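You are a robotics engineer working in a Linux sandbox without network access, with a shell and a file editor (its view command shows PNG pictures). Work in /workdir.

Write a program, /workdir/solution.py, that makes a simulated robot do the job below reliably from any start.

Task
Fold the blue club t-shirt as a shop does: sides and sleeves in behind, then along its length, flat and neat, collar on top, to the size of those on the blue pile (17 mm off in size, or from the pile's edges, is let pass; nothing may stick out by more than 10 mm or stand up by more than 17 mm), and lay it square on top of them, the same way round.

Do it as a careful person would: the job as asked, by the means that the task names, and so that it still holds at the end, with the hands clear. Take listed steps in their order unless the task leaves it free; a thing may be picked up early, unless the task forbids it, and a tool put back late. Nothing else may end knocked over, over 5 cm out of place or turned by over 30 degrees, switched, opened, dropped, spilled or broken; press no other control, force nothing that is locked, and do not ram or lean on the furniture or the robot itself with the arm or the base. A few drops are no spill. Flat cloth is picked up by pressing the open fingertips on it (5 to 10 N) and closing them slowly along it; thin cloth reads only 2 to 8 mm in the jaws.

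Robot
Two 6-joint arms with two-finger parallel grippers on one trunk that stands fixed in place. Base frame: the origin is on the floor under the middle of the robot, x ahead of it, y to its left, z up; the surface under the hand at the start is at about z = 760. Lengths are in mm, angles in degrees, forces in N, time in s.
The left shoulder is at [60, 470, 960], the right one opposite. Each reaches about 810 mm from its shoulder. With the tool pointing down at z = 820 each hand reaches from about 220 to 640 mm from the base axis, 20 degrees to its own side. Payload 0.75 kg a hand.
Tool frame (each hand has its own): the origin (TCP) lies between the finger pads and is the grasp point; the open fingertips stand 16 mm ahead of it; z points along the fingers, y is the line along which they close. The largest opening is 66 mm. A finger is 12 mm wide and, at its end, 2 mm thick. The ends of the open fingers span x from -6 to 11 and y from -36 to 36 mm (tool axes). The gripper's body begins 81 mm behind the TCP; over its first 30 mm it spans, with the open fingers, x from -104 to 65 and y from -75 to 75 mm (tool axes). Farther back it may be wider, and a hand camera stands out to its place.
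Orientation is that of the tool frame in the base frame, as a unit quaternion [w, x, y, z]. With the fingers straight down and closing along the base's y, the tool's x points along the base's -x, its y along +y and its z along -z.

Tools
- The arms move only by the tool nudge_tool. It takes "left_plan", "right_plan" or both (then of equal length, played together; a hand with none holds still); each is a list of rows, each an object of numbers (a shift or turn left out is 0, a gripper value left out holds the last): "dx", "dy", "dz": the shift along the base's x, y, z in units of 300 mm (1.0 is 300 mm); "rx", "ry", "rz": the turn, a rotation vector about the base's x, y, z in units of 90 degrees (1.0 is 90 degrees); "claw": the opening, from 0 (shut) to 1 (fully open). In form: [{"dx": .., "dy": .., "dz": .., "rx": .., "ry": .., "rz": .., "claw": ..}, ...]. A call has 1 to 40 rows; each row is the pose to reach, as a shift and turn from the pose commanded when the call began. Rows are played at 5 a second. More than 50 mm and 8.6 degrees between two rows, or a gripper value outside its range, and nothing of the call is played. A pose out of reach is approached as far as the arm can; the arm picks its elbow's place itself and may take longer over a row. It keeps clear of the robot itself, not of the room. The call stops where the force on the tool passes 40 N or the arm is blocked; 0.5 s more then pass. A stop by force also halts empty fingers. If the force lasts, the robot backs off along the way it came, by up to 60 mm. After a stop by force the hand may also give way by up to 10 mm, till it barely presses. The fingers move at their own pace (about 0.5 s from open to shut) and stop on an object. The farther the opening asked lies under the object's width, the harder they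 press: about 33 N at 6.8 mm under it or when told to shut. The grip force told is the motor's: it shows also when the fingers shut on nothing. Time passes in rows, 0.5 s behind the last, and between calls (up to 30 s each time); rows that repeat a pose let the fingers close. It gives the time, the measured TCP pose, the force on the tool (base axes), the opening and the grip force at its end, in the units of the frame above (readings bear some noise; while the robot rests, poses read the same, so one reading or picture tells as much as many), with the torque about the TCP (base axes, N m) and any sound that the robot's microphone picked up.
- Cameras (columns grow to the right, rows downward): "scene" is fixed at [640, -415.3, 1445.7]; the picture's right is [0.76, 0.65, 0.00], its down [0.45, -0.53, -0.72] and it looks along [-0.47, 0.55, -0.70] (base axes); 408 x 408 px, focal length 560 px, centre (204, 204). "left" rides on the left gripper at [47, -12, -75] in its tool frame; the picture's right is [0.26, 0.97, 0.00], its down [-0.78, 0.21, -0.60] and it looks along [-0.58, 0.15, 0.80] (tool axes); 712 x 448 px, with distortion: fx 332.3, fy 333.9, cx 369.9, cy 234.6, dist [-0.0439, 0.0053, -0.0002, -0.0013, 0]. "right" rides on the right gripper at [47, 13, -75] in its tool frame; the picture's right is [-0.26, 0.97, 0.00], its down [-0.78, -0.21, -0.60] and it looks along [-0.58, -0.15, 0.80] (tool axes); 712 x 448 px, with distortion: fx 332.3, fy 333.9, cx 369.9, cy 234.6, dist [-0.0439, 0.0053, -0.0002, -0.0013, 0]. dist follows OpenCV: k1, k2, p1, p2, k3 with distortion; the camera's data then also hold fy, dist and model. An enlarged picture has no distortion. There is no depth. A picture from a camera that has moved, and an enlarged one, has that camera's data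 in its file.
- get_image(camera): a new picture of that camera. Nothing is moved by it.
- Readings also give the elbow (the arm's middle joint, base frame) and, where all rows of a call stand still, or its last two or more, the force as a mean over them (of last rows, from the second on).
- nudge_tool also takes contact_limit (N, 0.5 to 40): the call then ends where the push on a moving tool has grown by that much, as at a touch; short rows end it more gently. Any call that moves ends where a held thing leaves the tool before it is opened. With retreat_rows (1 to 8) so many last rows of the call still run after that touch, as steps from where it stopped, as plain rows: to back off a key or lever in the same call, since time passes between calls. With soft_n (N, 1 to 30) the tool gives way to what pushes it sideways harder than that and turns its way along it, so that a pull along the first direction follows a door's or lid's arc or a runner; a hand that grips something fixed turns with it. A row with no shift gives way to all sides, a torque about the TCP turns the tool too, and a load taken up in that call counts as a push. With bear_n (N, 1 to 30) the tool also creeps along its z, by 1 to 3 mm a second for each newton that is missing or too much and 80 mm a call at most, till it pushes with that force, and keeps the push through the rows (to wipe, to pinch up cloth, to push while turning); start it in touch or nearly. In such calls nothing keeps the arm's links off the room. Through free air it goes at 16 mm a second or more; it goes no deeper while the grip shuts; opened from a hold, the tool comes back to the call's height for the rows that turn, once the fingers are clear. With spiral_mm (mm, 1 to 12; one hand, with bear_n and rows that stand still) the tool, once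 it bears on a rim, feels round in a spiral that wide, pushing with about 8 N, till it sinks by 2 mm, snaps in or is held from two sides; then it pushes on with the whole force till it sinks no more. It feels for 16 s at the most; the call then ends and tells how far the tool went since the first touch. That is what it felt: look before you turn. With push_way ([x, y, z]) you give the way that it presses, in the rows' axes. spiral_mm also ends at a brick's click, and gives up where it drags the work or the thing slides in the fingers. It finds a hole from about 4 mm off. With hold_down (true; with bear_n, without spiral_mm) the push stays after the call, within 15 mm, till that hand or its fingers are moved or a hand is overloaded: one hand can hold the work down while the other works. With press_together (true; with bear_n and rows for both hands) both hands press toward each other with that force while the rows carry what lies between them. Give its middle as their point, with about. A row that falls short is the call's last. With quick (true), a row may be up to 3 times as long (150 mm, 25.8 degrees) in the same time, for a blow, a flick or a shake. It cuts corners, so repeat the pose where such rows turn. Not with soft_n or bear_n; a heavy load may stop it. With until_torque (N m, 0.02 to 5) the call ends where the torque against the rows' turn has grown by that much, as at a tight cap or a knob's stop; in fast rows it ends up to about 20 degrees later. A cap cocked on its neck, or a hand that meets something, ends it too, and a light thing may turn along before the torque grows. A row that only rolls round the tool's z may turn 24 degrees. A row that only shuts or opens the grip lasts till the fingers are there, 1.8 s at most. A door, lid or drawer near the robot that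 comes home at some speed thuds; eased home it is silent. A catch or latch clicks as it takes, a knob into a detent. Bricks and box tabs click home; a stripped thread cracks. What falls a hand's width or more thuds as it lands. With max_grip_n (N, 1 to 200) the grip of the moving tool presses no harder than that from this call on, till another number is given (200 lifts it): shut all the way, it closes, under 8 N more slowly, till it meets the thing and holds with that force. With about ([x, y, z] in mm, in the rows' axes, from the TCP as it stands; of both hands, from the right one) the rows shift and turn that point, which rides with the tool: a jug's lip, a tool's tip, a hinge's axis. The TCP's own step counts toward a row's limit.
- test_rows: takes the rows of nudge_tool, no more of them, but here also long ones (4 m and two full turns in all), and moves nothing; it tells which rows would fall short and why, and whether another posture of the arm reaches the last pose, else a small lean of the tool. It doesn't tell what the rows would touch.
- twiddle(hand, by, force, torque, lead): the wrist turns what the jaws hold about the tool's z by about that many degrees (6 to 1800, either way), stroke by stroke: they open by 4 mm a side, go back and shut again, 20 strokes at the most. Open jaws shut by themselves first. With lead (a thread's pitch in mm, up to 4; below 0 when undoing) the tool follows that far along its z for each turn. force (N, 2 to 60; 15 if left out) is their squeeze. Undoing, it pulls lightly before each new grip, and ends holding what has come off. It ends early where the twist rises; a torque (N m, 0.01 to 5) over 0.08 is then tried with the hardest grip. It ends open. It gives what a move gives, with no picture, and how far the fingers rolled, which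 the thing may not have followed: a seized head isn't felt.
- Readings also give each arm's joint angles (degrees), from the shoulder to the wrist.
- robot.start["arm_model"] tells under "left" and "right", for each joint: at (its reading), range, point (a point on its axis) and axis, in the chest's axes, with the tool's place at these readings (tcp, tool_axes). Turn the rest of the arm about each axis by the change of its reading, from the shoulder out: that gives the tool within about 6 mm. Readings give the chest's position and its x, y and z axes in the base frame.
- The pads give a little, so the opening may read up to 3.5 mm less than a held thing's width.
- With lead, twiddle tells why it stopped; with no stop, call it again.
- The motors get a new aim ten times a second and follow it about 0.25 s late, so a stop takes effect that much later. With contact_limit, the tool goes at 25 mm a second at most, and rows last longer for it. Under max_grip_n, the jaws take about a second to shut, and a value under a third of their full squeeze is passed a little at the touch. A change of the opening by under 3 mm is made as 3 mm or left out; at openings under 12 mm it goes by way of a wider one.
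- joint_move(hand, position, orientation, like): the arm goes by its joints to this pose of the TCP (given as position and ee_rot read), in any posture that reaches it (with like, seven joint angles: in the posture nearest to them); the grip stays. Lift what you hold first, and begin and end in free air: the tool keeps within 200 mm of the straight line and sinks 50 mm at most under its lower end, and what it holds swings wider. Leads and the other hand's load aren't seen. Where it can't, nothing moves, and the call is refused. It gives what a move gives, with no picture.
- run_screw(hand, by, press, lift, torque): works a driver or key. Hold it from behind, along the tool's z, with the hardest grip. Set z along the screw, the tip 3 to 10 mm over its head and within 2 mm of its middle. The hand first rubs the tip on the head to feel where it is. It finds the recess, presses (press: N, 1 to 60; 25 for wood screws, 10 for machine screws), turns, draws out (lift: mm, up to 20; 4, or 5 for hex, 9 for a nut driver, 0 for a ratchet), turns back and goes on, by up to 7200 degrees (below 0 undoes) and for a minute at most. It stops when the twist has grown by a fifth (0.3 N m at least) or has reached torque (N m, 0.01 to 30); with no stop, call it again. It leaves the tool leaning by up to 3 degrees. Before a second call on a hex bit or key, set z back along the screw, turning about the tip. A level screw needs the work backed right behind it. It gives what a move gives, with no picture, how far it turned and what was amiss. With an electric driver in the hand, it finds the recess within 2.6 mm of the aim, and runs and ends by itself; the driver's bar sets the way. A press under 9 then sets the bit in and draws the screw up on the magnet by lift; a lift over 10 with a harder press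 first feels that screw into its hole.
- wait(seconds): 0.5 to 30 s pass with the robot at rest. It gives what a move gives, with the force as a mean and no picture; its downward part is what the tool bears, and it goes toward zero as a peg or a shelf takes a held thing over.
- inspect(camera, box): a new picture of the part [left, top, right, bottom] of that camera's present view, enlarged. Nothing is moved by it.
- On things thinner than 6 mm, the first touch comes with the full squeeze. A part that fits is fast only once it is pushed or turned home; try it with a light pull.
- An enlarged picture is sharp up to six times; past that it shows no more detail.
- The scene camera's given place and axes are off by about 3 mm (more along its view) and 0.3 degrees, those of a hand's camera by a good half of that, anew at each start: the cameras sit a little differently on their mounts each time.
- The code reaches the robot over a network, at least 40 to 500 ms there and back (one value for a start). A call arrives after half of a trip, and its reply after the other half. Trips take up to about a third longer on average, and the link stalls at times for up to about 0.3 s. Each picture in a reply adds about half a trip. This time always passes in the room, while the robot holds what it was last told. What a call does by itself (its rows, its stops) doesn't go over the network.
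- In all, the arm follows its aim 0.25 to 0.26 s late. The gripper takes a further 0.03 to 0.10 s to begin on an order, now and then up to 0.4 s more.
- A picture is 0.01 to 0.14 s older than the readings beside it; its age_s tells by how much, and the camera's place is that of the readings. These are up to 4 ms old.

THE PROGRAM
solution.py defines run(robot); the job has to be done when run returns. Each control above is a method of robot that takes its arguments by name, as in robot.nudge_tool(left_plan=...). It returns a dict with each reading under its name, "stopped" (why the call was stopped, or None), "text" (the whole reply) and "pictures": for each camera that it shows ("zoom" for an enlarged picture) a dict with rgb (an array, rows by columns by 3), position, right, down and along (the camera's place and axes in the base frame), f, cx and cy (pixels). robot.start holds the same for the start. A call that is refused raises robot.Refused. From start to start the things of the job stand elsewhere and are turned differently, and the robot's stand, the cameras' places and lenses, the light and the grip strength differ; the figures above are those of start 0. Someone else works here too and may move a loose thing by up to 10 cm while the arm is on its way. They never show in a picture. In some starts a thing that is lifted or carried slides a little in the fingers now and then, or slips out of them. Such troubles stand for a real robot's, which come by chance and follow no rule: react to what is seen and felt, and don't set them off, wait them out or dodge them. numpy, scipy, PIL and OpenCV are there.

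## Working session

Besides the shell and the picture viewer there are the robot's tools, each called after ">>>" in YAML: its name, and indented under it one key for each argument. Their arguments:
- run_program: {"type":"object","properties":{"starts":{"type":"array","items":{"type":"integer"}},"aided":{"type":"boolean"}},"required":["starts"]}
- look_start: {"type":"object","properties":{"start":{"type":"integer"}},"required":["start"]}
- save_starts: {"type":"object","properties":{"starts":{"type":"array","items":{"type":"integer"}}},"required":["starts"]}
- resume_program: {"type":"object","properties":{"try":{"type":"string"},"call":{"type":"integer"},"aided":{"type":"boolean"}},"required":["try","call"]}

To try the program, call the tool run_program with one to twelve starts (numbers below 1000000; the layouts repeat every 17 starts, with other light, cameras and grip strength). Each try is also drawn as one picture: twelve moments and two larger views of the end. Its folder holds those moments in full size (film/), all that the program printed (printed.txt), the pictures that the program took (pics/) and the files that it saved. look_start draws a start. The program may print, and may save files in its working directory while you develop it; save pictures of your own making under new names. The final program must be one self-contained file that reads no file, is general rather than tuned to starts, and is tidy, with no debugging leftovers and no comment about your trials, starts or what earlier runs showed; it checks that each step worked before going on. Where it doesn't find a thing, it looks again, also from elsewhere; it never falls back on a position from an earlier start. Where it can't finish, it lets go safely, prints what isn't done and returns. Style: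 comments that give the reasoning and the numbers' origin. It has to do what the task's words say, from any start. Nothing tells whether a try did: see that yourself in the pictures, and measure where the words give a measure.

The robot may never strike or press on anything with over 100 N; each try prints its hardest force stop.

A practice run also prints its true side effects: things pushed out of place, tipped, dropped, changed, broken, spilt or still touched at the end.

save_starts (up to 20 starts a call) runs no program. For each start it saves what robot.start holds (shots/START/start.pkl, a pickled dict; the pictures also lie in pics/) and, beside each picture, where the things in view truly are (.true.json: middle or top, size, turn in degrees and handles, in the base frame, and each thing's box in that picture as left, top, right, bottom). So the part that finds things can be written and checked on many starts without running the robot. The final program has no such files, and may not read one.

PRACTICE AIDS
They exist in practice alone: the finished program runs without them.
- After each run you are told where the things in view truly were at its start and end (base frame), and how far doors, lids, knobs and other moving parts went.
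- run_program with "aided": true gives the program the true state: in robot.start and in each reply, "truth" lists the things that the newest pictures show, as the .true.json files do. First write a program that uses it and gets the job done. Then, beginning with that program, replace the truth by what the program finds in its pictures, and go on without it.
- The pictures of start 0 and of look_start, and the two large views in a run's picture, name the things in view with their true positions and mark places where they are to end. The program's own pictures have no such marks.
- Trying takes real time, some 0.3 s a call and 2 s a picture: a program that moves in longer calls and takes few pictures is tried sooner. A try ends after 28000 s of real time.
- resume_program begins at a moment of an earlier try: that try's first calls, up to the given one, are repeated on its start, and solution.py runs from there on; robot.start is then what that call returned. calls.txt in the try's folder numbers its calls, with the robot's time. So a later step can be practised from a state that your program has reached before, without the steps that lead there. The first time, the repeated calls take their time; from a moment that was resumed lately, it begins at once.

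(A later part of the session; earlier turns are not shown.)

```bash
cd /workdir && cat mk.sh && wc -l src/*.py && cat src/a_head.py src/b_view.py src/c_arm.py
```

```text
#!/bin/bash
# ./mk.sh [exp]: practice program (library + debugging aids + experiment);  ./mk.sh final: the clean program
cd /workdir
if [ "$1" = final ]; then cat src/[a-z]_*.py | grep -v '#D$' > solution.py
else cat src/[a-z]_*.py src/dbg.py xlib.py ${1:-exp.py} > solution.py; fi
python3 -c "import ast;ast.parse(open('/workdir/solution.py').read())"; date
   65 src/a_head.py
  241 src/b_view.py
  405 src/c_arm.py
  315 src/d_sight.py
   67 src/dbg.py
  206 src/e_cloth.py
  283 src/f_fold.py
  126 src/g_pile.py
  167 src/h_stack.py
 1875 total
import re
from contextlib import suppress

import numpy as np
import cv2
from scipy import ndimage
from scipy.optimize import least_squares
from scipy.spatial.transform import Rotation

HANDS = ("left", "right")
TABLE_Z = 760.0
UP = np.array([0.0, 0.0, 1.0])


def unit(v):
    v = np.asarray(v, float)
    return v / max(np.linalg.norm(v), 1e-9)


def norm(v):
    return float(np.linalg.norm(v))


def rot(vector):
    """Rotation matrix of a rotation vector in radians."""
    return cv2.Rodrigues(np.asarray(vector, float))[0]


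def rotvec(matrix):
    return Rotation.from_matrix(matrix).as_rotvec()


def at(xy, height=0.0):
    """The point so far above the table."""
    return np.array([xy[0], xy[1], TABLE_Z + height])


def across(v):
    """A plane vector turned a quarter turn to the left."""
    return np.array([-v[1], v[0]])


def heading(degrees):
    return np.array([np.cos(np.radians(degrees)), np.sin(np.radians(degrees))])


def bearing(v):
    return float(np.degrees(np.arctan2(v[1], v[0])))


def wrap(degrees):
    return (degrees + 180.0) % 360.0 - 180.0


def disc(radius):
    return cv2.getStructuringElement(cv2.MORPH_ELLIPSE, (2 * radius + 1,) * 2)


def grow(mask, radius):
    return cv2.dilate(mask.astype(np.uint8), disc(radius)) > 0


def shrink(mask, radius):
    return cv2.erode(mask.astype(np.uint8), disc(radius)) > 0


# ---------------------------------------------------------------- pictures

# Top views are drawn on one grid over the table: rows run along x, columns along y.
CELL = 1.5
GRID_ORIGIN = np.array([150.0, -810.0])
GRID_SHAPE = (520, 1000)

# Outlines of the fingers in the left camera, as tangents (right, down); the right
# camera is its mirror image. They are drawn a little wide, as the mounts vary.
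OPEN_FINGERS = (
    [(-1.3, -0.27), (-0.30, -0.335), (-0.30, -0.21), (-0.90, 0.78), (-1.3, 0.78)],
    [(0.325, -0.175), (0.262, -0.07), (0.435, 0.78), (1.3, 0.78), (1.3, 0.30), (0.87, 0.13)],
)
SHUT_FINGERS = (
    [(0.01, -0.26), (-0.30, -0.13), (-0.52, -0.16), (-0.67, -0.07), (-0.79, 0.20), (-0.80, 0.38),
     (-1.1, 0.78), (1.0, 0.78), (0.91, 0.35), (0.82, 0.13), (0.46, 0.05)],
)


def to_cells(xy):
    """Table coordinates to (column, row) of the grid."""
    return ((np.asarray(xy, float)[..., :2] - GRID_ORIGIN) / CELL)[..., ::-1]


def from_cells(cells):
    return np.asarray(cells, float)[..., ::-1] * CELL + GRID_ORIGIN


GRID_XY = from_cells(np.dstack(np.meshgrid(np.arange(GRID_SHAPE[1]),
                                           np.arange(GRID_SHAPE[0])))).astype(np.float32)


def blueness(rgb):
    """How much of a pixel's colour is blue over red, -1 to 1, whatever its brightness."""
    rgb = rgb.astype(np.float32)
    return (rgb[..., 2] - rgb[..., 0]) / (rgb[..., 2] + rgb[..., 0] + 16.0)


class View:
    """One picture with its camera; place and axes are corrected once it has been located."""

    def __init__(self, picture, camera, opening=None):
        self.camera = camera
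        self.rgb = np.asarray(picture["rgb"])
        self.told_place = np.array(picture["position"], float)
        axes = np.array([picture["right"], picture["down"], picture["along"]], float).T
        self.told_axes = Rotation.from_matrix(axes).as_matrix()
        self.place, self.axes = self.told_place.copy(), self.told_axes.copy()
        self.focal = np.array([picture["f"], picture.get("fy", picture["f"])], float)
        self.centre = np.array([picture["cx"], picture["cy"]], float)
        self.dist = np.array(picture.get("dist", np.zeros(5)), float)
        self.located = False
        self.clear = np.ones(self.rgb.shape[:2], np.uint8)
        if opening is not None:
            for outline in OPEN_FINGERS if opening > 60 else SHUT_FINGERS + OPEN_FINGERS * (opening > 12):
                outline = np.array(outline) * (1 if camera == "left" else -1, 1)
                cv2.fillPoly(self.clear, [np.int32(np.round(self.pixels(outline)))], 0)

    def pixels(self, tangents):
        x, y = tangents[..., 0], tangents[..., 1]
        k1, k2, p1, p2, k3 = self.dist.astype(x.dtype)
        r2 = np.minimum(x * x + y * y, 3.0)
        gain = 1 + r2 * (k1 + r2 * (k2 + r2 * k3))
        u = x * gain + 2 * p1 * x * y + p2 * (r2 + 2 * x * x)
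        v = y * gain + 2 * p2 * x * y + p1 * (r2 + 2 * y * y)
        return np.stack([u, v], -1) * self.focal.astype(x.dtype) + self.centre.astype(x.dtype)

    def tangents(self, points):
        """Directions of base-frame points in the camera; points behind it land far outside."""
        points = np.asarray(points)
        local = (points - self.place.astype(points.dtype)) @ self.axes.astype(points.dtype)
        return np.where(local[..., 2:] > 5, local[..., :2] / np.maximum(local[..., 2:], 5), 3)

    def project(self, points):
        return self.pixels(self.tangents(points))

    def rays(self, pixels):
        matrix = np.array([[self.focal[0], 0, self.centre[0]], [0, self.focal[1], self.centre[1]], [0, 0, 1]])
        flat = cv2.undistortPoints(np.asarray(pixels, float).reshape(-1, 1, 2), matrix, self.dist)[:, 0]
        return np.c_[flat, np.ones(len(flat))] @ self.axes.T

    def on_plane(self, pixels, height=0.0):
        rays = self.rays(pixels)
        return (self.place + rays * ((TABLE_Z + height - self.place[2]) / rays[:, 2:]))[:, :2]

    def from_above(self, height=0.0):
        """The picture redrawn on the grid: colours, what is seen, and mm per pixel there."""
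        points = np.dstack([GRID_XY, np.full(GRID_SHAPE, TABLE_Z + height, np.float32)])
        uv = np.ascontiguousarray(self.project(points), np.float32)
        colours = cv2.remap(self.rgb, uv, None, cv2.INTER_LINEAR)
        seen = cv2.remap(self.clear * 255, uv, None, cv2.INTER_LINEAR) > 250
        offset = points - self.place.astype(np.float32)
        reach = np.linalg.norm(offset, axis=2)
        depth = np.maximum(offset @ self.axes[:, 2].astype(np.float32), 1)
        coarse = np.sqrt(depth ** 3 / max(self.place[2] - TABLE_Z - height, 1)) / self.focal[0]
        return colours, seen & (reach < 4 * (self.place[2] - TABLE_Z)), coarse.astype(np.float32)

    def pattern(self):
        """The table cover's pattern from above, free of the lighting, and where it shows."""
        colours, seen, coarse = self.from_above()
        smooth = cv2.GaussianBlur(colours, (0, 0), 1.0)
        blue = shrink(blueness(smooth) > 0.15, 3)
        lit = cv2.blur(smooth.max(2), (9, 9)) > 14
        seen = shrink(seen & lit & ~grow(blue, 7), 1) & (coarse < 4.5)
        weight = seen.astype(np.float32)
        green = np.log(smooth[..., 1].astype(np.float32) + 12)
        mean = cv2.GaussianBlur(green * weight, (0, 0), 6) / (cv2.GaussianBlur(weight, (0, 0), 6) + 1e-6)
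        return (green - mean) * weight, seen, coarse


def match_patches(pattern, seen, reference, known, search, half=14, most=110):
    """Pairs of table points that show the same piece of pattern in two top views."""
    size = (2 * half + 1,) * 2
    whole = cv2.blur(seen.astype(np.float32), size) > 0.97
    whole &= cv2.blur(pattern * pattern, size) > 0.08 ** 2
    whole &= cv2.blur(known.astype(np.float32), size) > 0.8
    margin = half + search
    whole[:margin] = whole[-margin - 1:] = whole[:, :margin] = whole[:, -margin - 1:] = False
    stride = max(6, int(np.sqrt(whole.sum() / most)))
    pairs = []
    for row, col in np.argwhere(whole[::stride, ::stride]) * stride:
        patch = pattern[row - half:row + half + 1, col - half:col + half + 1]
        area = reference[row - margin:row + margin + 1, col - margin:col + margin + 1]
        score = cv2.matchTemplate(area, patch, cv2.TM_CCOEFF_NORMED)
        _, best, _, (u, v) = cv2.minMaxLoc(score)
        if best < 0.55 or not (0 < u < 2 * search and 0 < v < 2 * search):
            continue
        du = (score[v, u + 1] - score[v, u - 1]) / (2 * (2 * best - score[v, u + 1] - score[v, u - 1]) + 1e-9)
        dv = (score[v + 1, u] - score[v - 1, u]) / (2 * (2 * best - score[v + 1, u] - score[v - 1, u]) + 1e-9)
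        pairs.append([(col, row), (col + u + du - search, row + v + dv - search)])
    return from_cells(np.array(pairs, float).reshape(-1, 2, 2))


def consistent(pairs, tolerance):
    """The pairs that one mapping between two views of a plane explains."""
    if len(pairs) < 8:
        return pairs[:0]
    _, good = cv2.findHomography(pairs[:, 0], pairs[:, 1], cv2.RANSAC, tolerance)
    good = np.zeros(len(pairs), bool) if good is None else good[:, 0] > 0
    return pairs[good] if good.sum() >= max(8, 0.3 * len(pairs)) else pairs[:0]


def local_rays(view, xy):
    return (np.c_[xy, np.full(len(xy), TABLE_Z)] - view.place) @ view.axes


def hit_table(place, axes, rays):
    rays = rays @ axes.T
    return place[:2] + rays[:, :2] * ((TABLE_Z - place[2]) / rays[:, 2:])


class TableMap:
    """The pattern of the table cover as a map, on which every later picture is located.

    The arms' readings are degrees off, which is centimetres on the table; the
    pattern gives a camera's place to about a millimetre.
    """

    def __init__(self, views):
        for search, tolerance in ((40, 5.0), (10, 2.5), (4, 1.5)):
            links = self.adjust(views, search, tolerance)
        self.sum = np.zeros(GRID_SHAPE, np.float32)
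        self.weight = np.zeros(GRID_SHAPE, np.float32)
        for view, count in zip(views, links):
            view.located = count >= 25
            if view.located:
                self.add(view)

    @staticmethod
    def adjust(views, search, tolerance):
        """Move all cameras till their pictures agree; the told poses are weak anchors."""
        tops = [view.pattern() for view in views]
        ties, links = [], np.zeros(len(views), int)
        for i in range(len(views)):
            for j in range(i):
                pairs = consistent(match_patches(*tops[i][:2], *tops[j][:2], search, most=50), tolerance)
                if len(pairs):
                    ties.append((i, j, local_rays(views[i], pairs[:, 0]), local_rays(views[j], pairs[:, 1])))
                    links[[i, j]] += len(pairs)
        # Errors of the told poses as the robot's description gives them (mm, radians).
        slack = np.array([[3] * 3 + [0.005] * 3 if v.camera == "scene" else [7] * 3 + [0.07] * 3 for v in views])

        now = np.array([np.r_[v.place - v.told_place, rotvec(v.axes @ v.told_axes.T)] for v in views])

        def poses(x):
            moves = now + x.reshape(-1, 6) * slack
            return [(v.told_place + d[:3], rot(d[3:]) @ v.told_axes) for v, d in zip(views, moves)]

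        def misfit(x):
            cameras = poses(x)
            gaps = [(hit_table(*cameras[i], a) - hit_table(*cameras[j], b)).ravel() for i, j, a, b in ties]
            return np.concatenate([gap / np.sqrt(1 + np.abs(gap)) for gap in gaps] + [x + (now / slack).ravel()])

        for view, pose in zip(views, poses(least_squares(misfit, np.zeros(now.size), max_nfev=15).x)):
            view.place, view.axes = pose
        return links

    def add(self, view, only_new=False):
        pattern, seen, coarse = view.pattern()
        weight = seen / np.maximum(coarse, 1.0) ** 4
        if only_new:
            weight[self.weight > 0] *= 0.05
        self.sum += pattern * weight
        self.weight += weight

    def locate(self, view, search=30):
        """Correct a view's pose by the map; it keeps its predicted pose if too little pattern shows."""
        reference = self.sum / (self.weight + 1e-9)
        place, axes = view.place, view.axes
        slack = np.array([6.0] * 3 + [0.03] * 3)
        for reach, tolerance in ((search, 4.0), (5, 1.5)):
            pattern, seen, _ = view.pattern()
            pairs = consistent(match_patches(pattern, seen, reference, self.weight > 0, reach), tolerance)
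            if len(pairs) < 12:
                view.place, view.axes = place, axes
                return False
            rays = local_rays(view, pairs[:, 0])

            def misfit(x):
                d = x * slack
                return np.r_[(hit_table(place + d[:3], rot(d[3:]) @ axes, rays) - pairs[:, 1]).ravel(), x]

            fit = least_squares(misfit, np.zeros(6))
            view.place, view.axes = place + (fit.x * slack)[:3], rot((fit.x * slack)[3:]) @ axes
        view.located = True
        return True


def top_view(views, height=0.0):
    """One picture from above, each spot taken from the views that show it best."""
    total = np.zeros(GRID_SHAPE + (3,), np.float32)
    weights = np.zeros(GRID_SHAPE, np.float32)
    for view in views:
        colours, seen, coarse = view.from_above(height)
        inward = np.minimum(cv2.distanceTransform(seen.astype(np.uint8), cv2.DIST_L2, 3) / 15, 1)
        weight = inward ** 2 / np.maximum(coarse, 0.7) ** 6
        total += colours * weight[..., None]
        weights += weight
    return (total / (weights[..., None] + 1e-12)).astype(np.uint8), weights > 0


# ---------------------------------------------------------------- arms

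TIP = np.array([2.5, 0.0, 16.0])   # middle of the fingertips in the tool frame
JAWS = 66.0
# From the fingertips, in tool axes: the gripper's cross-shaped body; with it the open fingers and the wrist.
BODY = np.array([(x, side * y, z) for x, y in ((-106, 40), (-25, 75), (25, 75), (63, 40))
                 for side in (1, -1) for z in (-97.0, -135.0)])
HAND = np.vstack([BODY, [(x, y, 0) for x in (-9, 9) for y in (-36, 36)],
                  [(*heading(angle) * 52, -250) for angle in range(0, 360, 45)]])
WAYS = np.array([unit(np.r_[heading(angle), slope]) for angle in range(0, 360, 10) for slope in (-1, -0.4, 0, 0.4, 1)])
APART = 14.0      # the least gap between the hands; each may be some millimetres from where it is thought to be
MOST_TURN = 138.0   # of a hand from the way that its arm points; the wrist ends at 175, and leaning uses up some
# Friction holds the three big joints still while their aim is within this much of them.
PLAY = np.radians([0.27, 0.62, 0.55])
UPPER_ARM_KINK = 11.3   # the line shoulder-elbow leans this much more than the shoulder joint reads


def tool_axes(facing, lean=0.0):
    """Fingers level on the table; the tool leans by `lean` degrees, its tips toward `facing`.

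    The hand camera looks toward `facing` too, and the fingers close across it.
    """
    angles = np.stack(np.broadcast_arrays(facing, np.negative(lean)), -1)
    return Rotation.from_euler("ZY", angles, degrees=True).as_matrix() * (-1, 1, -1)
< truncated lines 349-471 >
...place) - self.tcp
        scale = np.array([2.0] * 3 + [0.012] * 3)   # how well a picture tells it (mm, radians)
        rows = self.jacobian(self.tcp, self.axes) / scale[:, None]
        self.sightings.append((self.tcp, self.moves, rows.T @ rows, rows.T @ (np.r_[shift, rotvec(turn)] / scale)))

    def error(self, tcp, axes):
        """Shift and turn from reading to truth, as joint offsets fitted to near and recent sightings."""
        if not self.sightings:
            return np.zeros(6)
        places, moves, normals, sides = map(np.array, zip(*self.sightings[-40:]))
        weights = (0.5 + np.linalg.norm(places - tcp, axis=1) / 100 + 0.3 * np.minimum(self.moves - moves, 3)) ** -2
        offsets = np.linalg.solve(np.eye(6) / 0.04 ** 2 + np.tensordot(weights, normals, 1), weights @ sides)
        return self.jacobian(tcp, axes) @ offsets

    def truth_of(self, tcp, axes, opening=None):
        error = self.error(tcp, axes)
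        axes = rot(error[3:]) @ axes
        return Pose(tcp + error[:3] + axes @ TIP, axes, opening)

    def reading_for(self, pose):
        """The reading at which the tool truly has this pose."""
        tcp = pose.tip - pose.axes @ TIP
        error = self.error(tcp, pose.axes)
        error = self.error(tcp - error[:3], rot(-error[3:]) @ pose.axes)
        return tcp - error[:3], rot(-error[3:]) @ pose.axes

    def spare(self, tip, axes):
        """Degrees (or mm of clearance) left to the nearest limit, for a stack of tool axes."""
        error = self.error(tip - axes[0] @ TIP, axes[0])
        pointing = axes[:, :, 2] @ rot(-error[3:]).T
        wrist = tip - error[:3] - axes @ TIP - pointing * self.hand - self.shoulder
        span, radius = np.linalg.norm(wrist, axis=1), np.linalg.norm(wrist[:, :2], axis=1)
        cosine = (self.upper ** 2 - self.fore ** 2 + span ** 2) / (2 * span * self.upper)
        upper = np.arctan2(radius, wrist[:, 2]) - np.arccos(np.minimum(cosine, 1))
        elbow = self.upper * np.c_[wrist[:, :2] * (np.sin(upper) / radius)[:, None], np.cos(upper)]
        forearm = (wrist - elbow) / self.fore
        pitch = np.c_[-wrist[:, 1], wrist[:, 0], 0 * radius] / radius[:, None]
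        ahead, aside, under = (np.sum(pointing * axis, 1) for axis in (forearm, pitch, np.cross(pitch, forearm)))
        bend, roll = np.degrees([np.arctan2(np.hypot(aside, under), ahead), np.arctan2(np.abs(aside), under)])
        hinge, fingers = np.cross(forearm, pointing), axes[:, :, 1] @ rot(-error[3:]).T
        twist = np.degrees(np.arctan2(np.sum(fingers * np.cross(hinge, pointing), 1), np.sum(fingers * hinge, 1)))
        body = tip + np.swapaxes(axes @ BODY.T, 1, 2)
        if self.pile is not None:
            over = np.abs(self.pile.local(body)) < (PILE_LENGTH / 2 + 25, PILE_WIDTH / 2 + 25)
            body[..., 2] -= PILE_TOP * over.all(2)
        clearance = body[..., 2].min(1) - TABLE_Z
        # The arms stand on a bench: a wrist must stay ahead of x = 203 or over z = 980, as test_rows tells.
        bench = np.maximum(*(wrist + self.shoulder - (203, 0, 980)).T[::2])
        # Kept in hand: 14 mm of stretch, 1.5 degrees at the shoulder, 6 at the wrist and 8 mm under the
        # gripper's body. Near the straight wrist, or bent upward from it, the forearm would roll over.
        return np.min([(self.upper + self.fore - 14 - span) / 5, self.most_bend - 9 - bend, 169 - np.abs(twist), clearance - 8,
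                       self.most_shoulder - 1.5 - np.degrees(upper) + UPPER_ARM_KINK, bend - 20, 95 - roll, bench / 3], 0)

    def leaned(self, pose):
        """The pose, leaned in the arm's plane no more than the arm needs to reach it, and what is then spare."""
        axes = tipped(pose.axes, bearing(pose.tip - self.shoulder), sorted(range(-60, 110), key=abs))
        spare = self.spare(pose.tip, axes)
        best = np.argmax(np.minimum(spare, 0))
        return Pose(pose.tip, axes[best], pose.opening), spare[best]

    def within_reach(self, pose):
        """The pose with the lean that it needs; if no lean will do, it is drawn in toward the shoulder."""
        inward = np.r_[unit((self.shoulder - pose.tip)[:2]), 0.0]
        for short in range(0, 300, 3):
            near, spare = self.leaned(pose.shifted(inward * short, pose.opening))
            if spare >= 0:
                break
        return near

    def upright(self, tip, opening=None, turn=0.0):
        """Fingers down at `tip`, turned so much from the way that the arm points."""
        return Pose(tip, tool_axes(bearing(tip - self.shoulder) + turn), opening)

    def gaze(self, point, turn, lean, distance):
        """The pose from which the left camera sees `point` between the open fingers; it leans more if it must."""
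        sight = np.array([44.5, -12, -91]) + distance * np.array([-0.44, 0.08, 0.894])   # from the fingertips
        for axes in tool_axes(bearing(point - self.shoulder) + turn, np.arange(lean, 70, 3.0)):
            if self.spare(point - axes @ sight, axes[None])[0] >= 0:
                break
        return Pose(point - axes @ sight, axes, JAWS)

    def halfway(self, first, second):
        """The pose between two others. The wrist can't roll round by the back, so it takes the long way."""
        middle = first.toward(second, 0.5)
        turns = [wrap(pose.facing() - bearing(pose.tip - self.shoulder)) for pose in (first, second)]
        return self.upright(middle.tip, middle.opening, np.mean(turns)) if np.ptp(turns) > 130 else middle

    def stances(self, tip, ridge, turns):
        """The best ways to stand at `tip` with both fingertips level, for a ridge of cloth that runs along
        `ridge`, the hand's turn being between the two `turns`: their faults, and their tool axes."""
        straight = bearing(tip - self.shoulder)
        turn, lean = np.mgrid[0:360:5, -52:53:4].reshape(2, -1)
        turn = wrap(turn + ridge - straight)
        axes = tool_axes(straight + turn, lean)
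        fault = (wrap(2 * (straight + turn - ridge)) / 2) ** 2 + 0.1 * lean ** 2 + 0.005 * turn ** 2
        fault[(self.spare(tip, axes) < 0.5) | (turn < turns[0]) | (turn > turns[1])] = np.inf
        best = np.argsort(fault)[:150]
        return fault[best], axes[best]


class Trouble(Exception):
    """A step has not worked; what lies on the table has to be looked at afresh."""


class Rig:
    """Both arms and their cameras."""

    def __init__(self, robot):
        self.robot = robot
        self.arms = {hand: Arm(hand, robot.start) for hand in HANDS}
        self.map = None
        self.clock = 0.0

    def pose(self, hand):
        """Where the hand truly is."""
        arm = self.arms[hand]
        return arm.truth_of(arm.tcp, arm.axes, arm.opening)

    def send(self, rows, **options):
        """One call of the arms' tool; the rows are aims, for each hand."""
        arguments = {}
        for hand in rows[0]:
            start = self.arms[hand].aim
            arguments[hand + "_plan"] = plan = []
            for pose in (row[hand] for row in rows):
                values = np.r_[(pose.tip - start.tip) / 300, rotvec(pose.axes @ start.axes.T) / (np.pi / 2)]
                plan.append(dict(zip(("dx", "dy", "dz", "rx", "ry", "rz"), map(float, values))))
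                if pose.opening is not None:
                    plan[-1]["claw"] = float(np.clip(pose.opening / JAWS, 0, 1))
        return self.call(self.robot.nudge_tool, **arguments, **options)

    def call(self, tool, **arguments):
        try:
            reply = tool(**arguments)
        except self.robot.Refused as refusal:
            raise Trouble("a move was refused: %s" % refusal)
        self.clock = reply["clock"]
        for arm in self.arms.values():
            arm.read(reply)
        return reply

    def swing(self, hand, pose):
        """Go by the joints, into the usual posture: the way out for a wrist that has wound up against an end."""
        arm = self.arms[hand]
        x, y, z, w = map(float, Rotation.from_matrix(pose.axes).as_quat())
        straight = bearing(pose.tip - arm.shoulder)
        self.call(self.robot.joint_move, hand=hand, position=(pose.tip - pose.axes @ TIP).tolist(), orientation=[w, x, y, z],
                  like=[-straight, 15, 0, 70, 0, 95, wrap(pose.facing() - straight)])
        arm.aim, arm.unsure = arm.likely_aim(False), True

    def play(self, plans, fine=False, **options):
        """Play rows of true poses, as many for each hand. Fine moves go on from the last one's error."""
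        arms = {hand: self.arms[hand] for hand in plans}
        wanted = [{hand: Pose(*arms[hand].reading_for(pose), pose.opening) for hand, pose in zip(plans, poses)}
                  for poses in zip(*plans.values())]
        while wanted:
            offsets = {hand: arm.rest if fine else arm.offset for hand, arm in arms.items()}
            aims = [arm.aims_for([row[hand] for row in wanted], offsets[hand]) for hand, arm in arms.items()]
            rows, served, last = [], [], {hand: arm.aim for hand, arm in arms.items()}
            for index, poses in enumerate(zip(*aims)):   # no step may pass 50 mm or 8.6 degrees
                row = dict(zip(arms, poses))
                parts = max(last[hand].steps_to(row[hand], 49.5, 8.5) for hand in arms)
                rows += [{hand: last[hand].toward(row[hand], (i + 1) / parts) for hand in arms} for i in range(parts)]
                served += [index] * (parts - 1) + [index + 1]
                last = row
            reply = self.send(rows[:40], **options)
            # A row that falls short is the call's last; that hand's aim is then as far as it has got.
            short = dict(re.findall(r"(left|right) hand out of reach[^:]*: row (\d+)", reply["text"]))
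            end = min([len(rows), 40] + [int(row) for row in short.values()]) - 1
            done = max(served[end], served[end - 1] * (end > 0) + bool(short))
            for hand, arm in arms.items():
                aim = Pose(rows[end][hand].tip, rows[end][hand].axes)
                if reply["stopped"] or hand in short or norm(aim.tip - arm.tcp - offsets[hand][:3]) > 40:
                    aim = arm.likely_aim(reply["stopped"])
                # Only a free arm tells its usual error, and the first moves tell most.
                free = arm.opening > 20 and not fine and done == len(wanted)
                trust = 1.0 if arm.unsure and not (short or reply["stopped"]) else max(0.25, 1 / (1.3 + arm.moves)) * free
                arm.arrived(aim, offsets[hand], trust)
                arm.unsure = hand in short or arm.unsure and bool(short)
            if reply["stopped"]:
                raise Trouble("a move was stopped: %s" % reply["stopped"])
            goal, wanted = wanted[done - 1], wanted[done:]
            if done and any(norm(goal[hand].tip - arm.tcp) > 45 for hand, arm in arms.items()):
                raise Trouble("an arm has fallen short")

    def reachable(self, poses, linked):
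        """The poses as the arms can take them. Linked hands hold one cloth: where one falls short, both give way."""
        for _ in range(3):
            near = {hand: self.arms[hand].within_reach(pose) for hand, pose in poses.items()}
            short = max((near[hand].tip - poses[hand].tip for hand in poses), key=norm)
            if not linked or norm(short) < 1:
                break
            poses = {hand: pose.shifted(short, pose.opening) for hand, pose in poses.items()}
        if len(near) == 2:   # where the hands come close, the left one leans out of the way
            left, right = near["left"], near["right"]
            axes = tipped(left.axes, bearing(right.tip - left.tip), np.arange(0, 60, 2.0))
            room = np.minimum(gaps(left.tip, axes, right.tip, right.axes[None])[:, 0], APART)
            room[1:] += 5 * np.minimum(self.arms["left"].spare(left.tip, axes)[1:], 0)
            near["left"] = Pose(left.tip, axes[np.argmax(room)], left.opening)
            if room.max() < APART - 6: print('DBG close', room.max(), left.tip, right.tip)  #D
        return near

    def stances(self, grips):
        """Level poses for one hand or both, clear of each other; `grips` holds what Arm.stances takes."""
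        faults, axes = zip(*(self.arms[hand].stances(*grip) for hand, grip in grips.items()))
        tips, fault = [grip[0] for grip in grips.values()], faults[0]
        if len(grips) == 2:
            fault = np.where(gaps(tips[0], axes[0], tips[1], axes[1]) < APART, np.inf, np.add.outer(*faults))
        if np.isinf(fault.min()):
            return None
        best = np.unravel_index(np.argmin(fault), fault.shape)
        return {hand: Pose(tip, stack[i]) for hand, tip, stack, i in zip(grips, tips, axes, best)}

    def go(self, *waypoints, step=42.0, turn=7.5, stay=0, linked=False, fine=False):
        """Lead the hands through waypoints (each a pose for every hand), leaning them as reach demands."""
        last, rows = {hand: self.pose(hand) for hand in waypoints[0]}, []
        for poses in waypoints:
            poses = self.reachable(poses, linked)
            middle = {hand: self.arms[hand].halfway(last[hand], poses[hand]) for hand in poses}
            count = max(middle[hand].steps_to(poses[hand], step / 2, turn / 2) for hand in poses)
            for share in np.linspace(0, 2, count + 1)[1:]:
                ends = (last, middle, share) if share < 1 else (middle, poses, share - 1)
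                rows.append(self.reachable({h: ends[0][h].toward(ends[1][h], ends[2]) for h in poses}, linked))
            last = poses
        self.play({hand: [row[hand] for row in rows + rows[-1:] * stay] for hand in last}, fine)

    def settle(self, tips, tolerance=2.0, tries=2):
        """Friction leaves the fingertips some millimetres off: move on by what is missing."""
        for _ in range(tries):
            plans = {}
            for hand, tip in tips.items():
                now = self.pose(hand)
                if norm(tip - now.tip) > tolerance:
                    plans[hand] = [self.arms[hand].carried(now, (tip - now.tip) * share) for share in (0.6, 1.0)]
            if not plans:
                break
            self.play(plans, fine=True)

    def grip(self, openings, **options):
        """Move the fingers alone."""
        self.send([{hand: self.arms[hand].aim.shifted(0, opening) for hand, opening in openings.items()}], **options)

    def view(self, hand, picture):
        """A hand camera's picture, with its pose as far as the arm's errors are known."""
        arm = self.arms[hand]
        view = View(picture, hand, arm.opening)
        error = arm.error(arm.tcp, arm.axes)
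        turn = rot(error[3:])
        view.place = arm.tcp + error[:3] + turn @ (view.told_place - arm.tcp)
        view.axes = turn @ view.told_axes
        return view

    def look(self, hand):
        view = self.view(hand, self.robot.get_image(camera=hand)["pictures"][hand])
        if self.map is not None and self.map.locate(view):
            self.arms[hand].note(view)
        return view
```

```bash
cd /workdir && cat src/d_sight.py
```

```text
# ---------------------------------------------------------------- what lies on the table

BLUE = 0.15   # the shirts' blueness is over 0.3 even in shade; that of the cover and the print is under 0.05

# Shapes are in mm: (toward the collar, to the left of that). The pile's were measured on its top shirt.
PILE_TOP = 42.0
PILE_LENGTH, PILE_WIDTH = 222.0, 180.0
SIDES = (0, 90, 180, 270)   # the ways to the collar, the left, the fold and the right


def mirrored(half):
    """A whole outline from its left half."""
    half = np.array(half, float)
    return np.vstack([half, half[::-1] * (1, -1)])


PILE_OUTLINE = mirrored([(-110, 70), (-102, 83), (-75, 87), (80, 90), (90, 84), (99, 61), (108, 50), (98, 20)])
PILE_PRINT = mirrored([(-80, 12), (-55, 12), (2, 36)])


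def cells_in(polygon):
    mask = np.zeros(GRID_SHAPE, np.uint8)
    cv2.fillPoly(mask, [np.int32(np.round(to_cells(polygon) * 8))], 1, shift=3)
    return mask > 0


def sample(image, xy):
    """Values of a top view at table points."""
    cells = to_cells(xy)
    return ndimage.map_coordinates(image.astype(np.float32), [cells[..., 1], cells[..., 0]], order=1, mode="nearest")


def depth_in(mask):
    """Distance from the mask's rim in mm, positive inside."""
    inside, outside = (np.minimum(cv2.distanceTransform(m.astype(np.uint8), cv2.DIST_L2, 5), 999) for m in (mask, ~mask))
    return np.where(mask, inside - 0.5, 0.5 - outside) * CELL


def largest_part(mask):
    count, labels, stats, _ = cv2.connectedComponentsWithStats(mask.astype(np.uint8))
    return labels == 1 + np.argmax(stats[1:, cv2.CC_STAT_AREA]) if count > 1 else mask


def along_rim(polygon, spacing=6.0):
    """Evenly spaced points on a polygon."""
    pieces = zip(polygon, np.roll(polygon, -1, 0))
    return np.vstack([np.linspace(a, b, max(1, int(norm(b - a) / spacing)), endpoint=False) for a, b in pieces])


class Frame:
    """A place on the table with a heading in degrees."""

    def __init__(self, origin, angle):
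        self.origin, self.angle = np.array(origin, float), float(angle)
        self.axes = np.array([heading(angle), across(heading(angle))])

    def __call__(self, points):
        return self.origin + np.asarray(points, float) @ self.axes

    def local(self, xy):
        return (np.asarray(xy, float)[..., :2] - self.origin) @ self.axes.T


def search_shape(evidence, polygons, rim):
    """The frame in which a shape (an outline, then its holes) covers most of the evidence (-1 to 1) and
    least of it lies just outside the points of its `rim`; with the share that agrees."""
    coarse = 4
    small = cv2.resize(evidence.astype(np.float32), None, fx=1 / coarse, fy=1 / coarse, interpolation=cv2.INTER_AREA)
    size, middle = CELL * coarse, (polygons[0].min(0) + polygons[0].max(0)) / 2
    half = int(np.linalg.norm(polygons[0] - middle, axis=1).max() / size) + 6
    best = (-np.inf, None)
    for angle in range(0, 360, 4):
        turned = Frame((half, half), angle)
        body, band = np.zeros((2, 2 * half + 1, 2 * half + 1), np.uint8)
        cv2.fillPoly(body, [np.int32(np.round(turned((p - middle) / size)[:, ::-1] * 8)) for p in polygons], 1, shift=3)
        band[tuple(np.int32(np.round(turned((rim - middle) / size))).T)] = 1
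        weights = np.float32(np.where(grow(band, 3), 2.0 * body - 1, 0.3 * body))
        scores = cv2.filter2D(small, -1, weights / np.abs(weights).sum(), borderType=cv2.BORDER_CONSTANT)
        _, score, _, cell = cv2.minMaxLoc(scores)
        if score > best[0]:
            place = Frame(from_cells((np.array(cell) + 0.5) * coarse - 0.5), angle)
            best = (score, Frame(place(-middle), angle))
    return best


def snap(frame, points, mask, seen, scale=3.0):
    """Move a frame till its points lie on the mask's rim; points far from the rim count little."""
    depth, known = depth_in(mask), shrink(seen, 3)

    def moved(x):
        return Frame(frame.origin + x[:2] * 10, frame.angle + x[2] * 3)

    points = points[sample(known, frame(points)) > 0.5]
    if len(points) < 10:
        return frame
    return moved(least_squares(lambda x: sample(depth, moved(x)(points)), np.zeros(3), loss="cauchy",
                               f_scale=scale, diff_step=None, x_scale=1.0, jac="3-point").x)


def follow(frame, outline, views, height, shifts, turns=(0,)):
    """The frame moved by one of these shifts and turns to where the views show the outline, and the misfit in mm."""
    blue, seen = blue_in(views, height)
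    depth, known = depth_in(ndimage.binary_fill_holes(shrink(grow(blue, 3), 3))), shrink(seen, 3)
    found = []
    for turn in turns:
        points = Frame((0, 0), frame.angle + turn)(outline) + frame(shifts)[:, None]
        off = np.where(sample(known, points) > 0.5, np.minimum(np.abs(sample(depth, points)), 8), 4).mean(1)
        off += 0.005 * np.linalg.norm(shifts, axis=1)
        found.append((off.min(), Frame(frame(shifts[np.argmin(off)]), frame.angle + turn)))
    return min(found, key=lambda fit: fit[0])[::-1]


def table_edge(views):
    """The x at which the red cover begins; the table's edge runs along y."""
    colours, seen = top_view(views)
    colours = colours.astype(np.float32) + 5
    red = (colours[..., 0] > 2 * colours[..., 1]) & (colours[..., 0] > 1.6 * colours[..., 2])
    middle = np.abs(GRID_XY[0, :, 1] - 150) < 350
    share = red[:, middle].sum(1) / np.maximum(seen[:, middle].sum(1), 50)
    covered = np.flatnonzero(ndimage.minimum_filter1d(share, 15, origin=-7) > 0.04)
    if not len(covered):
        raise Trouble("the table's edge is not in view")
    return float(GRID_XY[covered[0], 0, 0])


def blue_in(views, height):
    """Where the views show blue at this height, and where they show anything."""
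    colours, seen = top_view(views, height)
    return (blueness(cv2.GaussianBlur(colours, (0, 0), 0.8)) > BLUE) & seen, seen


def find_pile(views):
    """The frame of the pile's top shirt, by its outline and its print; None if it is not in view."""
    blue, seen = blue_in(views, PILE_TOP - 5)
    score, frame = search_shape(2.0 * blue - seen, [PILE_OUTLINE, PILE_PRINT], np.vstack([along_rim(PILE_OUTLINE), along_rim(PILE_PRINT)]))
    print('DBG pile score', round(score, 2))  #D
    if score < 0.6:   # the pile scores 0.62 to 0.85, other blue shapes less
        return None
    solid = ndimage.binary_fill_holes(shrink(grow(blue, 5), 5))
    return snap(frame, along_rim(PILE_OUTLINE), solid, seen)


def find_loaded_pile(views, last):
    """The frame of the pile with the shirt on it, near its last one; None if it is not there."""
    outline = along_rim(mirrored([(-112, 80), (-104, 92), (85, 94), (106, 60)]), 8)
    frame, misfit = follow(last, outline, views, PILE_TOP + 8, np.mgrid[-90:91:3, -90:91:3].reshape(2, -1).T, range(-21, 22, 3))
    print('DBG loaded misfit', round(misfit, 1))  #D
    return frame if misfit < 6 else None


class Sight:
    """The loose shirt from above: its outline, and its print."""

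    def __init__(self, views, pile, height=6.0):
        self.views, self.height = views, height
        votes = np.zeros(GRID_SHAPE, np.float32)
        self.seen = np.zeros(GRID_SHAPE, bool)
        for view in views:
            colours, seen, coarse = view.from_above(height)
            if pile is not None:
                seen &= ~self.behind(pile, view, height)
            tint = blueness(cv2.GaussianBlur(colours, (0, 0), 0.8))
            # A raised fold hides the cover from one side only, so red that is seen outweighs blue.
            # Grey may be cover, but also print, deep shade or an arm.
            light = colours.max(2)
            blue = tint > BLUE * np.clip(light / 70, 0.35, 1)   # in deep shade all colours fade
            vote = np.where(blue, 1.0, np.where(tint < -0.25, -4.0, -0.9 * (light > 60)))
            votes += seen * vote / np.maximum(coarse, 0.7) ** 3
            self.seen |= seen
        self.blue = grow(shrink(votes > 0, 1), 1)
        # The print is white: gaps of its size within the blue are cloth too.
        self.cloth = ndimage.binary_fill_holes(largest_part(shrink(grow(self.blue, 4), 4)))
        self.area = self.cloth.sum() * CELL ** 2
        self.points = GRID_XY[self.cloth].astype(float)
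        self.depth = depth_in(self.cloth)

    @staticmethod
    def behind(pile, view, height):
        """The cells that the pile hides from a camera; its lower shirt may stand out by 15 mm."""
        corners = pile(mirrored([(-PILE_LENGTH / 2 - 12, PILE_WIDTH / 2 + 15), (PILE_LENGTH / 2 + 15, PILE_WIDTH / 2 + 15)]))
        above = view.place[2] - TABLE_Z
        shadow = view.place[:2] + (corners - view.place[:2]) * (above - height) / (above - PILE_TOP)
        return cells_in(cv2.convexHull(np.float32(np.vstack([corners, shadow])))[:, 0])

    def inner(self, depth):
        if self.depth.max() < 15:
            raise Trouble("the shirt is not in view")
        return self.points[sample(self.depth, self.points) > depth]

    def tip(self, way, inset=15.0):
        """The spot just inside the cloth's farthest end in this direction, and the way that end points."""
        inner = self.inner(4)
        end = inner[np.argmax(inner @ way)]
        near = self.points[np.linalg.norm(self.points - end, axis=1) < 40]
        out = unit(end - near.mean(0))
        return end - out * (inset - 5), out

    def corner(self, near, out, radius):
        """The cloth's corner that points toward `out`, within `radius` of `near`; None if there is none."""
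        inner = self.inner(3)
        inner = inner[np.linalg.norm(inner - near, axis=1) < radius + 8]
        corner = inner[np.argmax(inner @ out)] + out * 4 if len(inner) else None
        return corner if len(inner) and norm(corner - near) < radius else None

    def ends(self):
        """The two tips that lie farthest apart, the left one first."""
        hull = cv2.convexHull(np.float32(self.inner(0)))[:, 0].astype(float)
        gaps = hull[:, None] - hull
        way = unit(gaps[np.unravel_index(np.argmax(np.linalg.norm(gaps, axis=2)), gaps.shape[:2])])
        way = way * np.sign(way[1] or 1)
        return self.tip(way), self.tip(-way)

    def reach(self, point, way, most=70.0):
        """How far the cloth goes on from a point in this direction; negative if it ends before the point."""
        steps = np.arange(-most, most, 0.5)
        inside = sample(self.depth, point + np.outer(steps, way)) > 0
        return float(steps[np.flatnonzero(inside)[-1]]) if inside.any() else -most

    def agrees(self, view, pile, spot):
        """Whether a closer picture still shows the cloth round this spot where it was."""
        close = Sight([view], pile)
        zone = close.seen & self.seen & (np.linalg.norm(GRID_XY - spot[:2].astype(np.float32), axis=2) < 90)
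        wrong = zone & ((close.blue & (self.depth < -14)) | (~close.blue & shrink(self.blue, 8)))
        return wrong.sum() < 0.12 * zone.sum() + 30


# The shirt as it lies flat, from the middle of its hem; measured on pictures of it.
SHIRT = mirrored([(0, 157), (242, 159), (236, 200), (315, 248), (372, 165), (408, 72), (424, 53), (412, 35)])
SHIRT_PRINT = mirrored([(200, 55), (228, 55), (322, 45)])
SHIRT_LENGTH, SHIRT_SIDE = 424.0, 157.0
SLEEVE_TIP = SHIRT[3]


def cut(polygon, point, away):
    """What is left of a polygon when all beyond `point`, in the direction `away`, is taken off."""
    beyond = (polygon - point) @ np.asarray(away, float)
    kept = []
    for a, b, over_a, over_b in zip(polygon, np.roll(polygon, -1, 0), beyond, np.roll(beyond, -1)):
        if over_a <= 0:
            kept.append(a)
        if over_a * over_b < 0:
            kept.append(a + (b - a) * over_a / (over_a - over_b))
    return np.array(kept)


def between(left, right):
    """The shirt between two lines along it."""
    return cut(cut(SHIRT, (0, left), (0, 1)), (0, right), (0, -1))


class Lie:
    """Where a flat part of the shirt lies. Only its true edges are fitted, unless it is `whole`."""

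    def __init__(self, sight, part, whole=False):
        rim = along_rim(part)
        rim = rim[[whole or cv2.pointPolygonTest(np.float32(SHIRT), tuple(point), True) < 1.5 for point in rim]]
        _, frame = search_shape(2.0 * sight.cloth - sight.seen, [part], rim)
        self.frame = frame = snap(frame, rim, sight.cloth, sight.seen)
        self.misfit = float(np.minimum(np.abs(sample(sight.depth, frame(rim))), 15).mean())
        # Only the front bears a print.
        self.front = (cells_in(frame(SHIRT_PRINT)) & sight.cloth & ~sight.blue).sum() * CELL ** 2 > 200


def flat_side(sight):
    """The lie of a sleeve with its shoulder and the collar, and its side (1 or -1); None if none lies flat."""
    part = np.vstack([SHIRT[1:11], [(380, -60), (330, 10), (260, 110)]])
    lie, side = min(((Lie(sight, part * (1, side)), side) for side in (1, -1)), key=lambda known: known[0].misfit)
    print('DBG side', round(lie.misfit, 1), side, lie.front, round(lie.frame.angle))  #D
    return (lie, side) if lie.misfit < 3.8 else None   # mm; true fits are off by 1 to 3.5, false ones by 4 and more


class Stacked:
    """The shirt on the pile, in the pile's frame: what is left of the room above the pile when each view has
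    cut away all that isn't blue in it. The first view is from straight above."""

    STEP = 2.0
    HEIGHTS = np.arange(PILE_TOP + 10, PILE_TOP + 71, STEP)

    def __init__(self, views, pile):
        grid = np.dstack(np.mgrid[-180:181:self.STEP, -160:161:self.STEP])
        points = np.float32([np.dstack([pile(grid), np.full(grid.shape[:2], TABLE_Z + height)]) for height in self.HEIGHTS])
        solid = np.ones(points.shape[:3], bool)
        for view in views:
            colours = cv2.GaussianBlur(view.rgb, (0, 0), 0.7)
            body = largest_part(grow(shrink(blueness(colours) > BLUE * np.clip(colours.max(2) / 70, 0.35, 1), 1), 1))
            free = np.uint8(view.clear & ~ndimage.binary_fill_holes(shrink(grow(body, 5), 5)))
            if view is not views[0] and body.any():   # from the side, the print may lie on the skyline
                cv2.fillConvexPoly(free, cv2.convexHull(cv2.findNonZero(np.uint8(body))), 0)
            pixels = np.ascontiguousarray(view.project(points).reshape(-1, grid.shape[1], 2), np.float32)
            solid &= cv2.remap(free, pixels, None, cv2.INTER_NEAREST).reshape(solid.shape) == 0
        foot = largest_part(grow(shrink(solid[0], 2), 2))
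        core = grow(shrink(foot, 9), 9)   # without what is narrower than 36 mm
        if core.sum() * self.STEP ** 2 < 0.6 * PILE_LENGTH * PILE_WIDTH:
            raise Trouble("the shirt does not cover the pile")
        self.points = grid[foot]
        # How far it reaches toward the collar, the left, the fold and the right; and how much of that is a mere tag.
        self.reach = np.array([(self.points @ heading(way)).max() for way in SIDES])
        self.tags = self.reach - [(grid[core] @ heading(way)).max() for way in SIDES]
        self.height = float(np.sort(solid.cumprod(0).sum(0)[foot])[-20] - 1) * self.STEP + 10
        colours, _ = top_view(views[:1], PILE_TOP + 30)
        red, green, blue = (sample(colours[..., i], pile(self.points)) + 8 for i in range(3))
        inner = shrink(foot, 8)[foot]
        cork = inner & (red > 1.6 * blue) & (green > 0.6 * red)
        self.cork = np.median(self.points[cork], 0) if cork.sum() * self.STEP ** 2 > 150 else None
        feathers = self.points[inner & (red > 0.7 * blue) & ~cork]
        if self.cork is not None:
            feathers = feathers[(np.linalg.norm(feathers - self.cork, axis=1) < 100) & (feathers[:, 0] > self.cork[0])]
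        # The way that the printed shuttlecock points is the way to the collar.
        self.askew = bearing(feathers.mean(0) - self.cork) if self.cork is not None and len(feathers) * self.STEP ** 2 > 1200 else None

    def farthest(self, way):
        """Where along this side the shirt reaches out most."""
        out = self.points @ heading(way)
        return float((self.points[out > out.max() - 5] @ across(heading(way))).mean())
```

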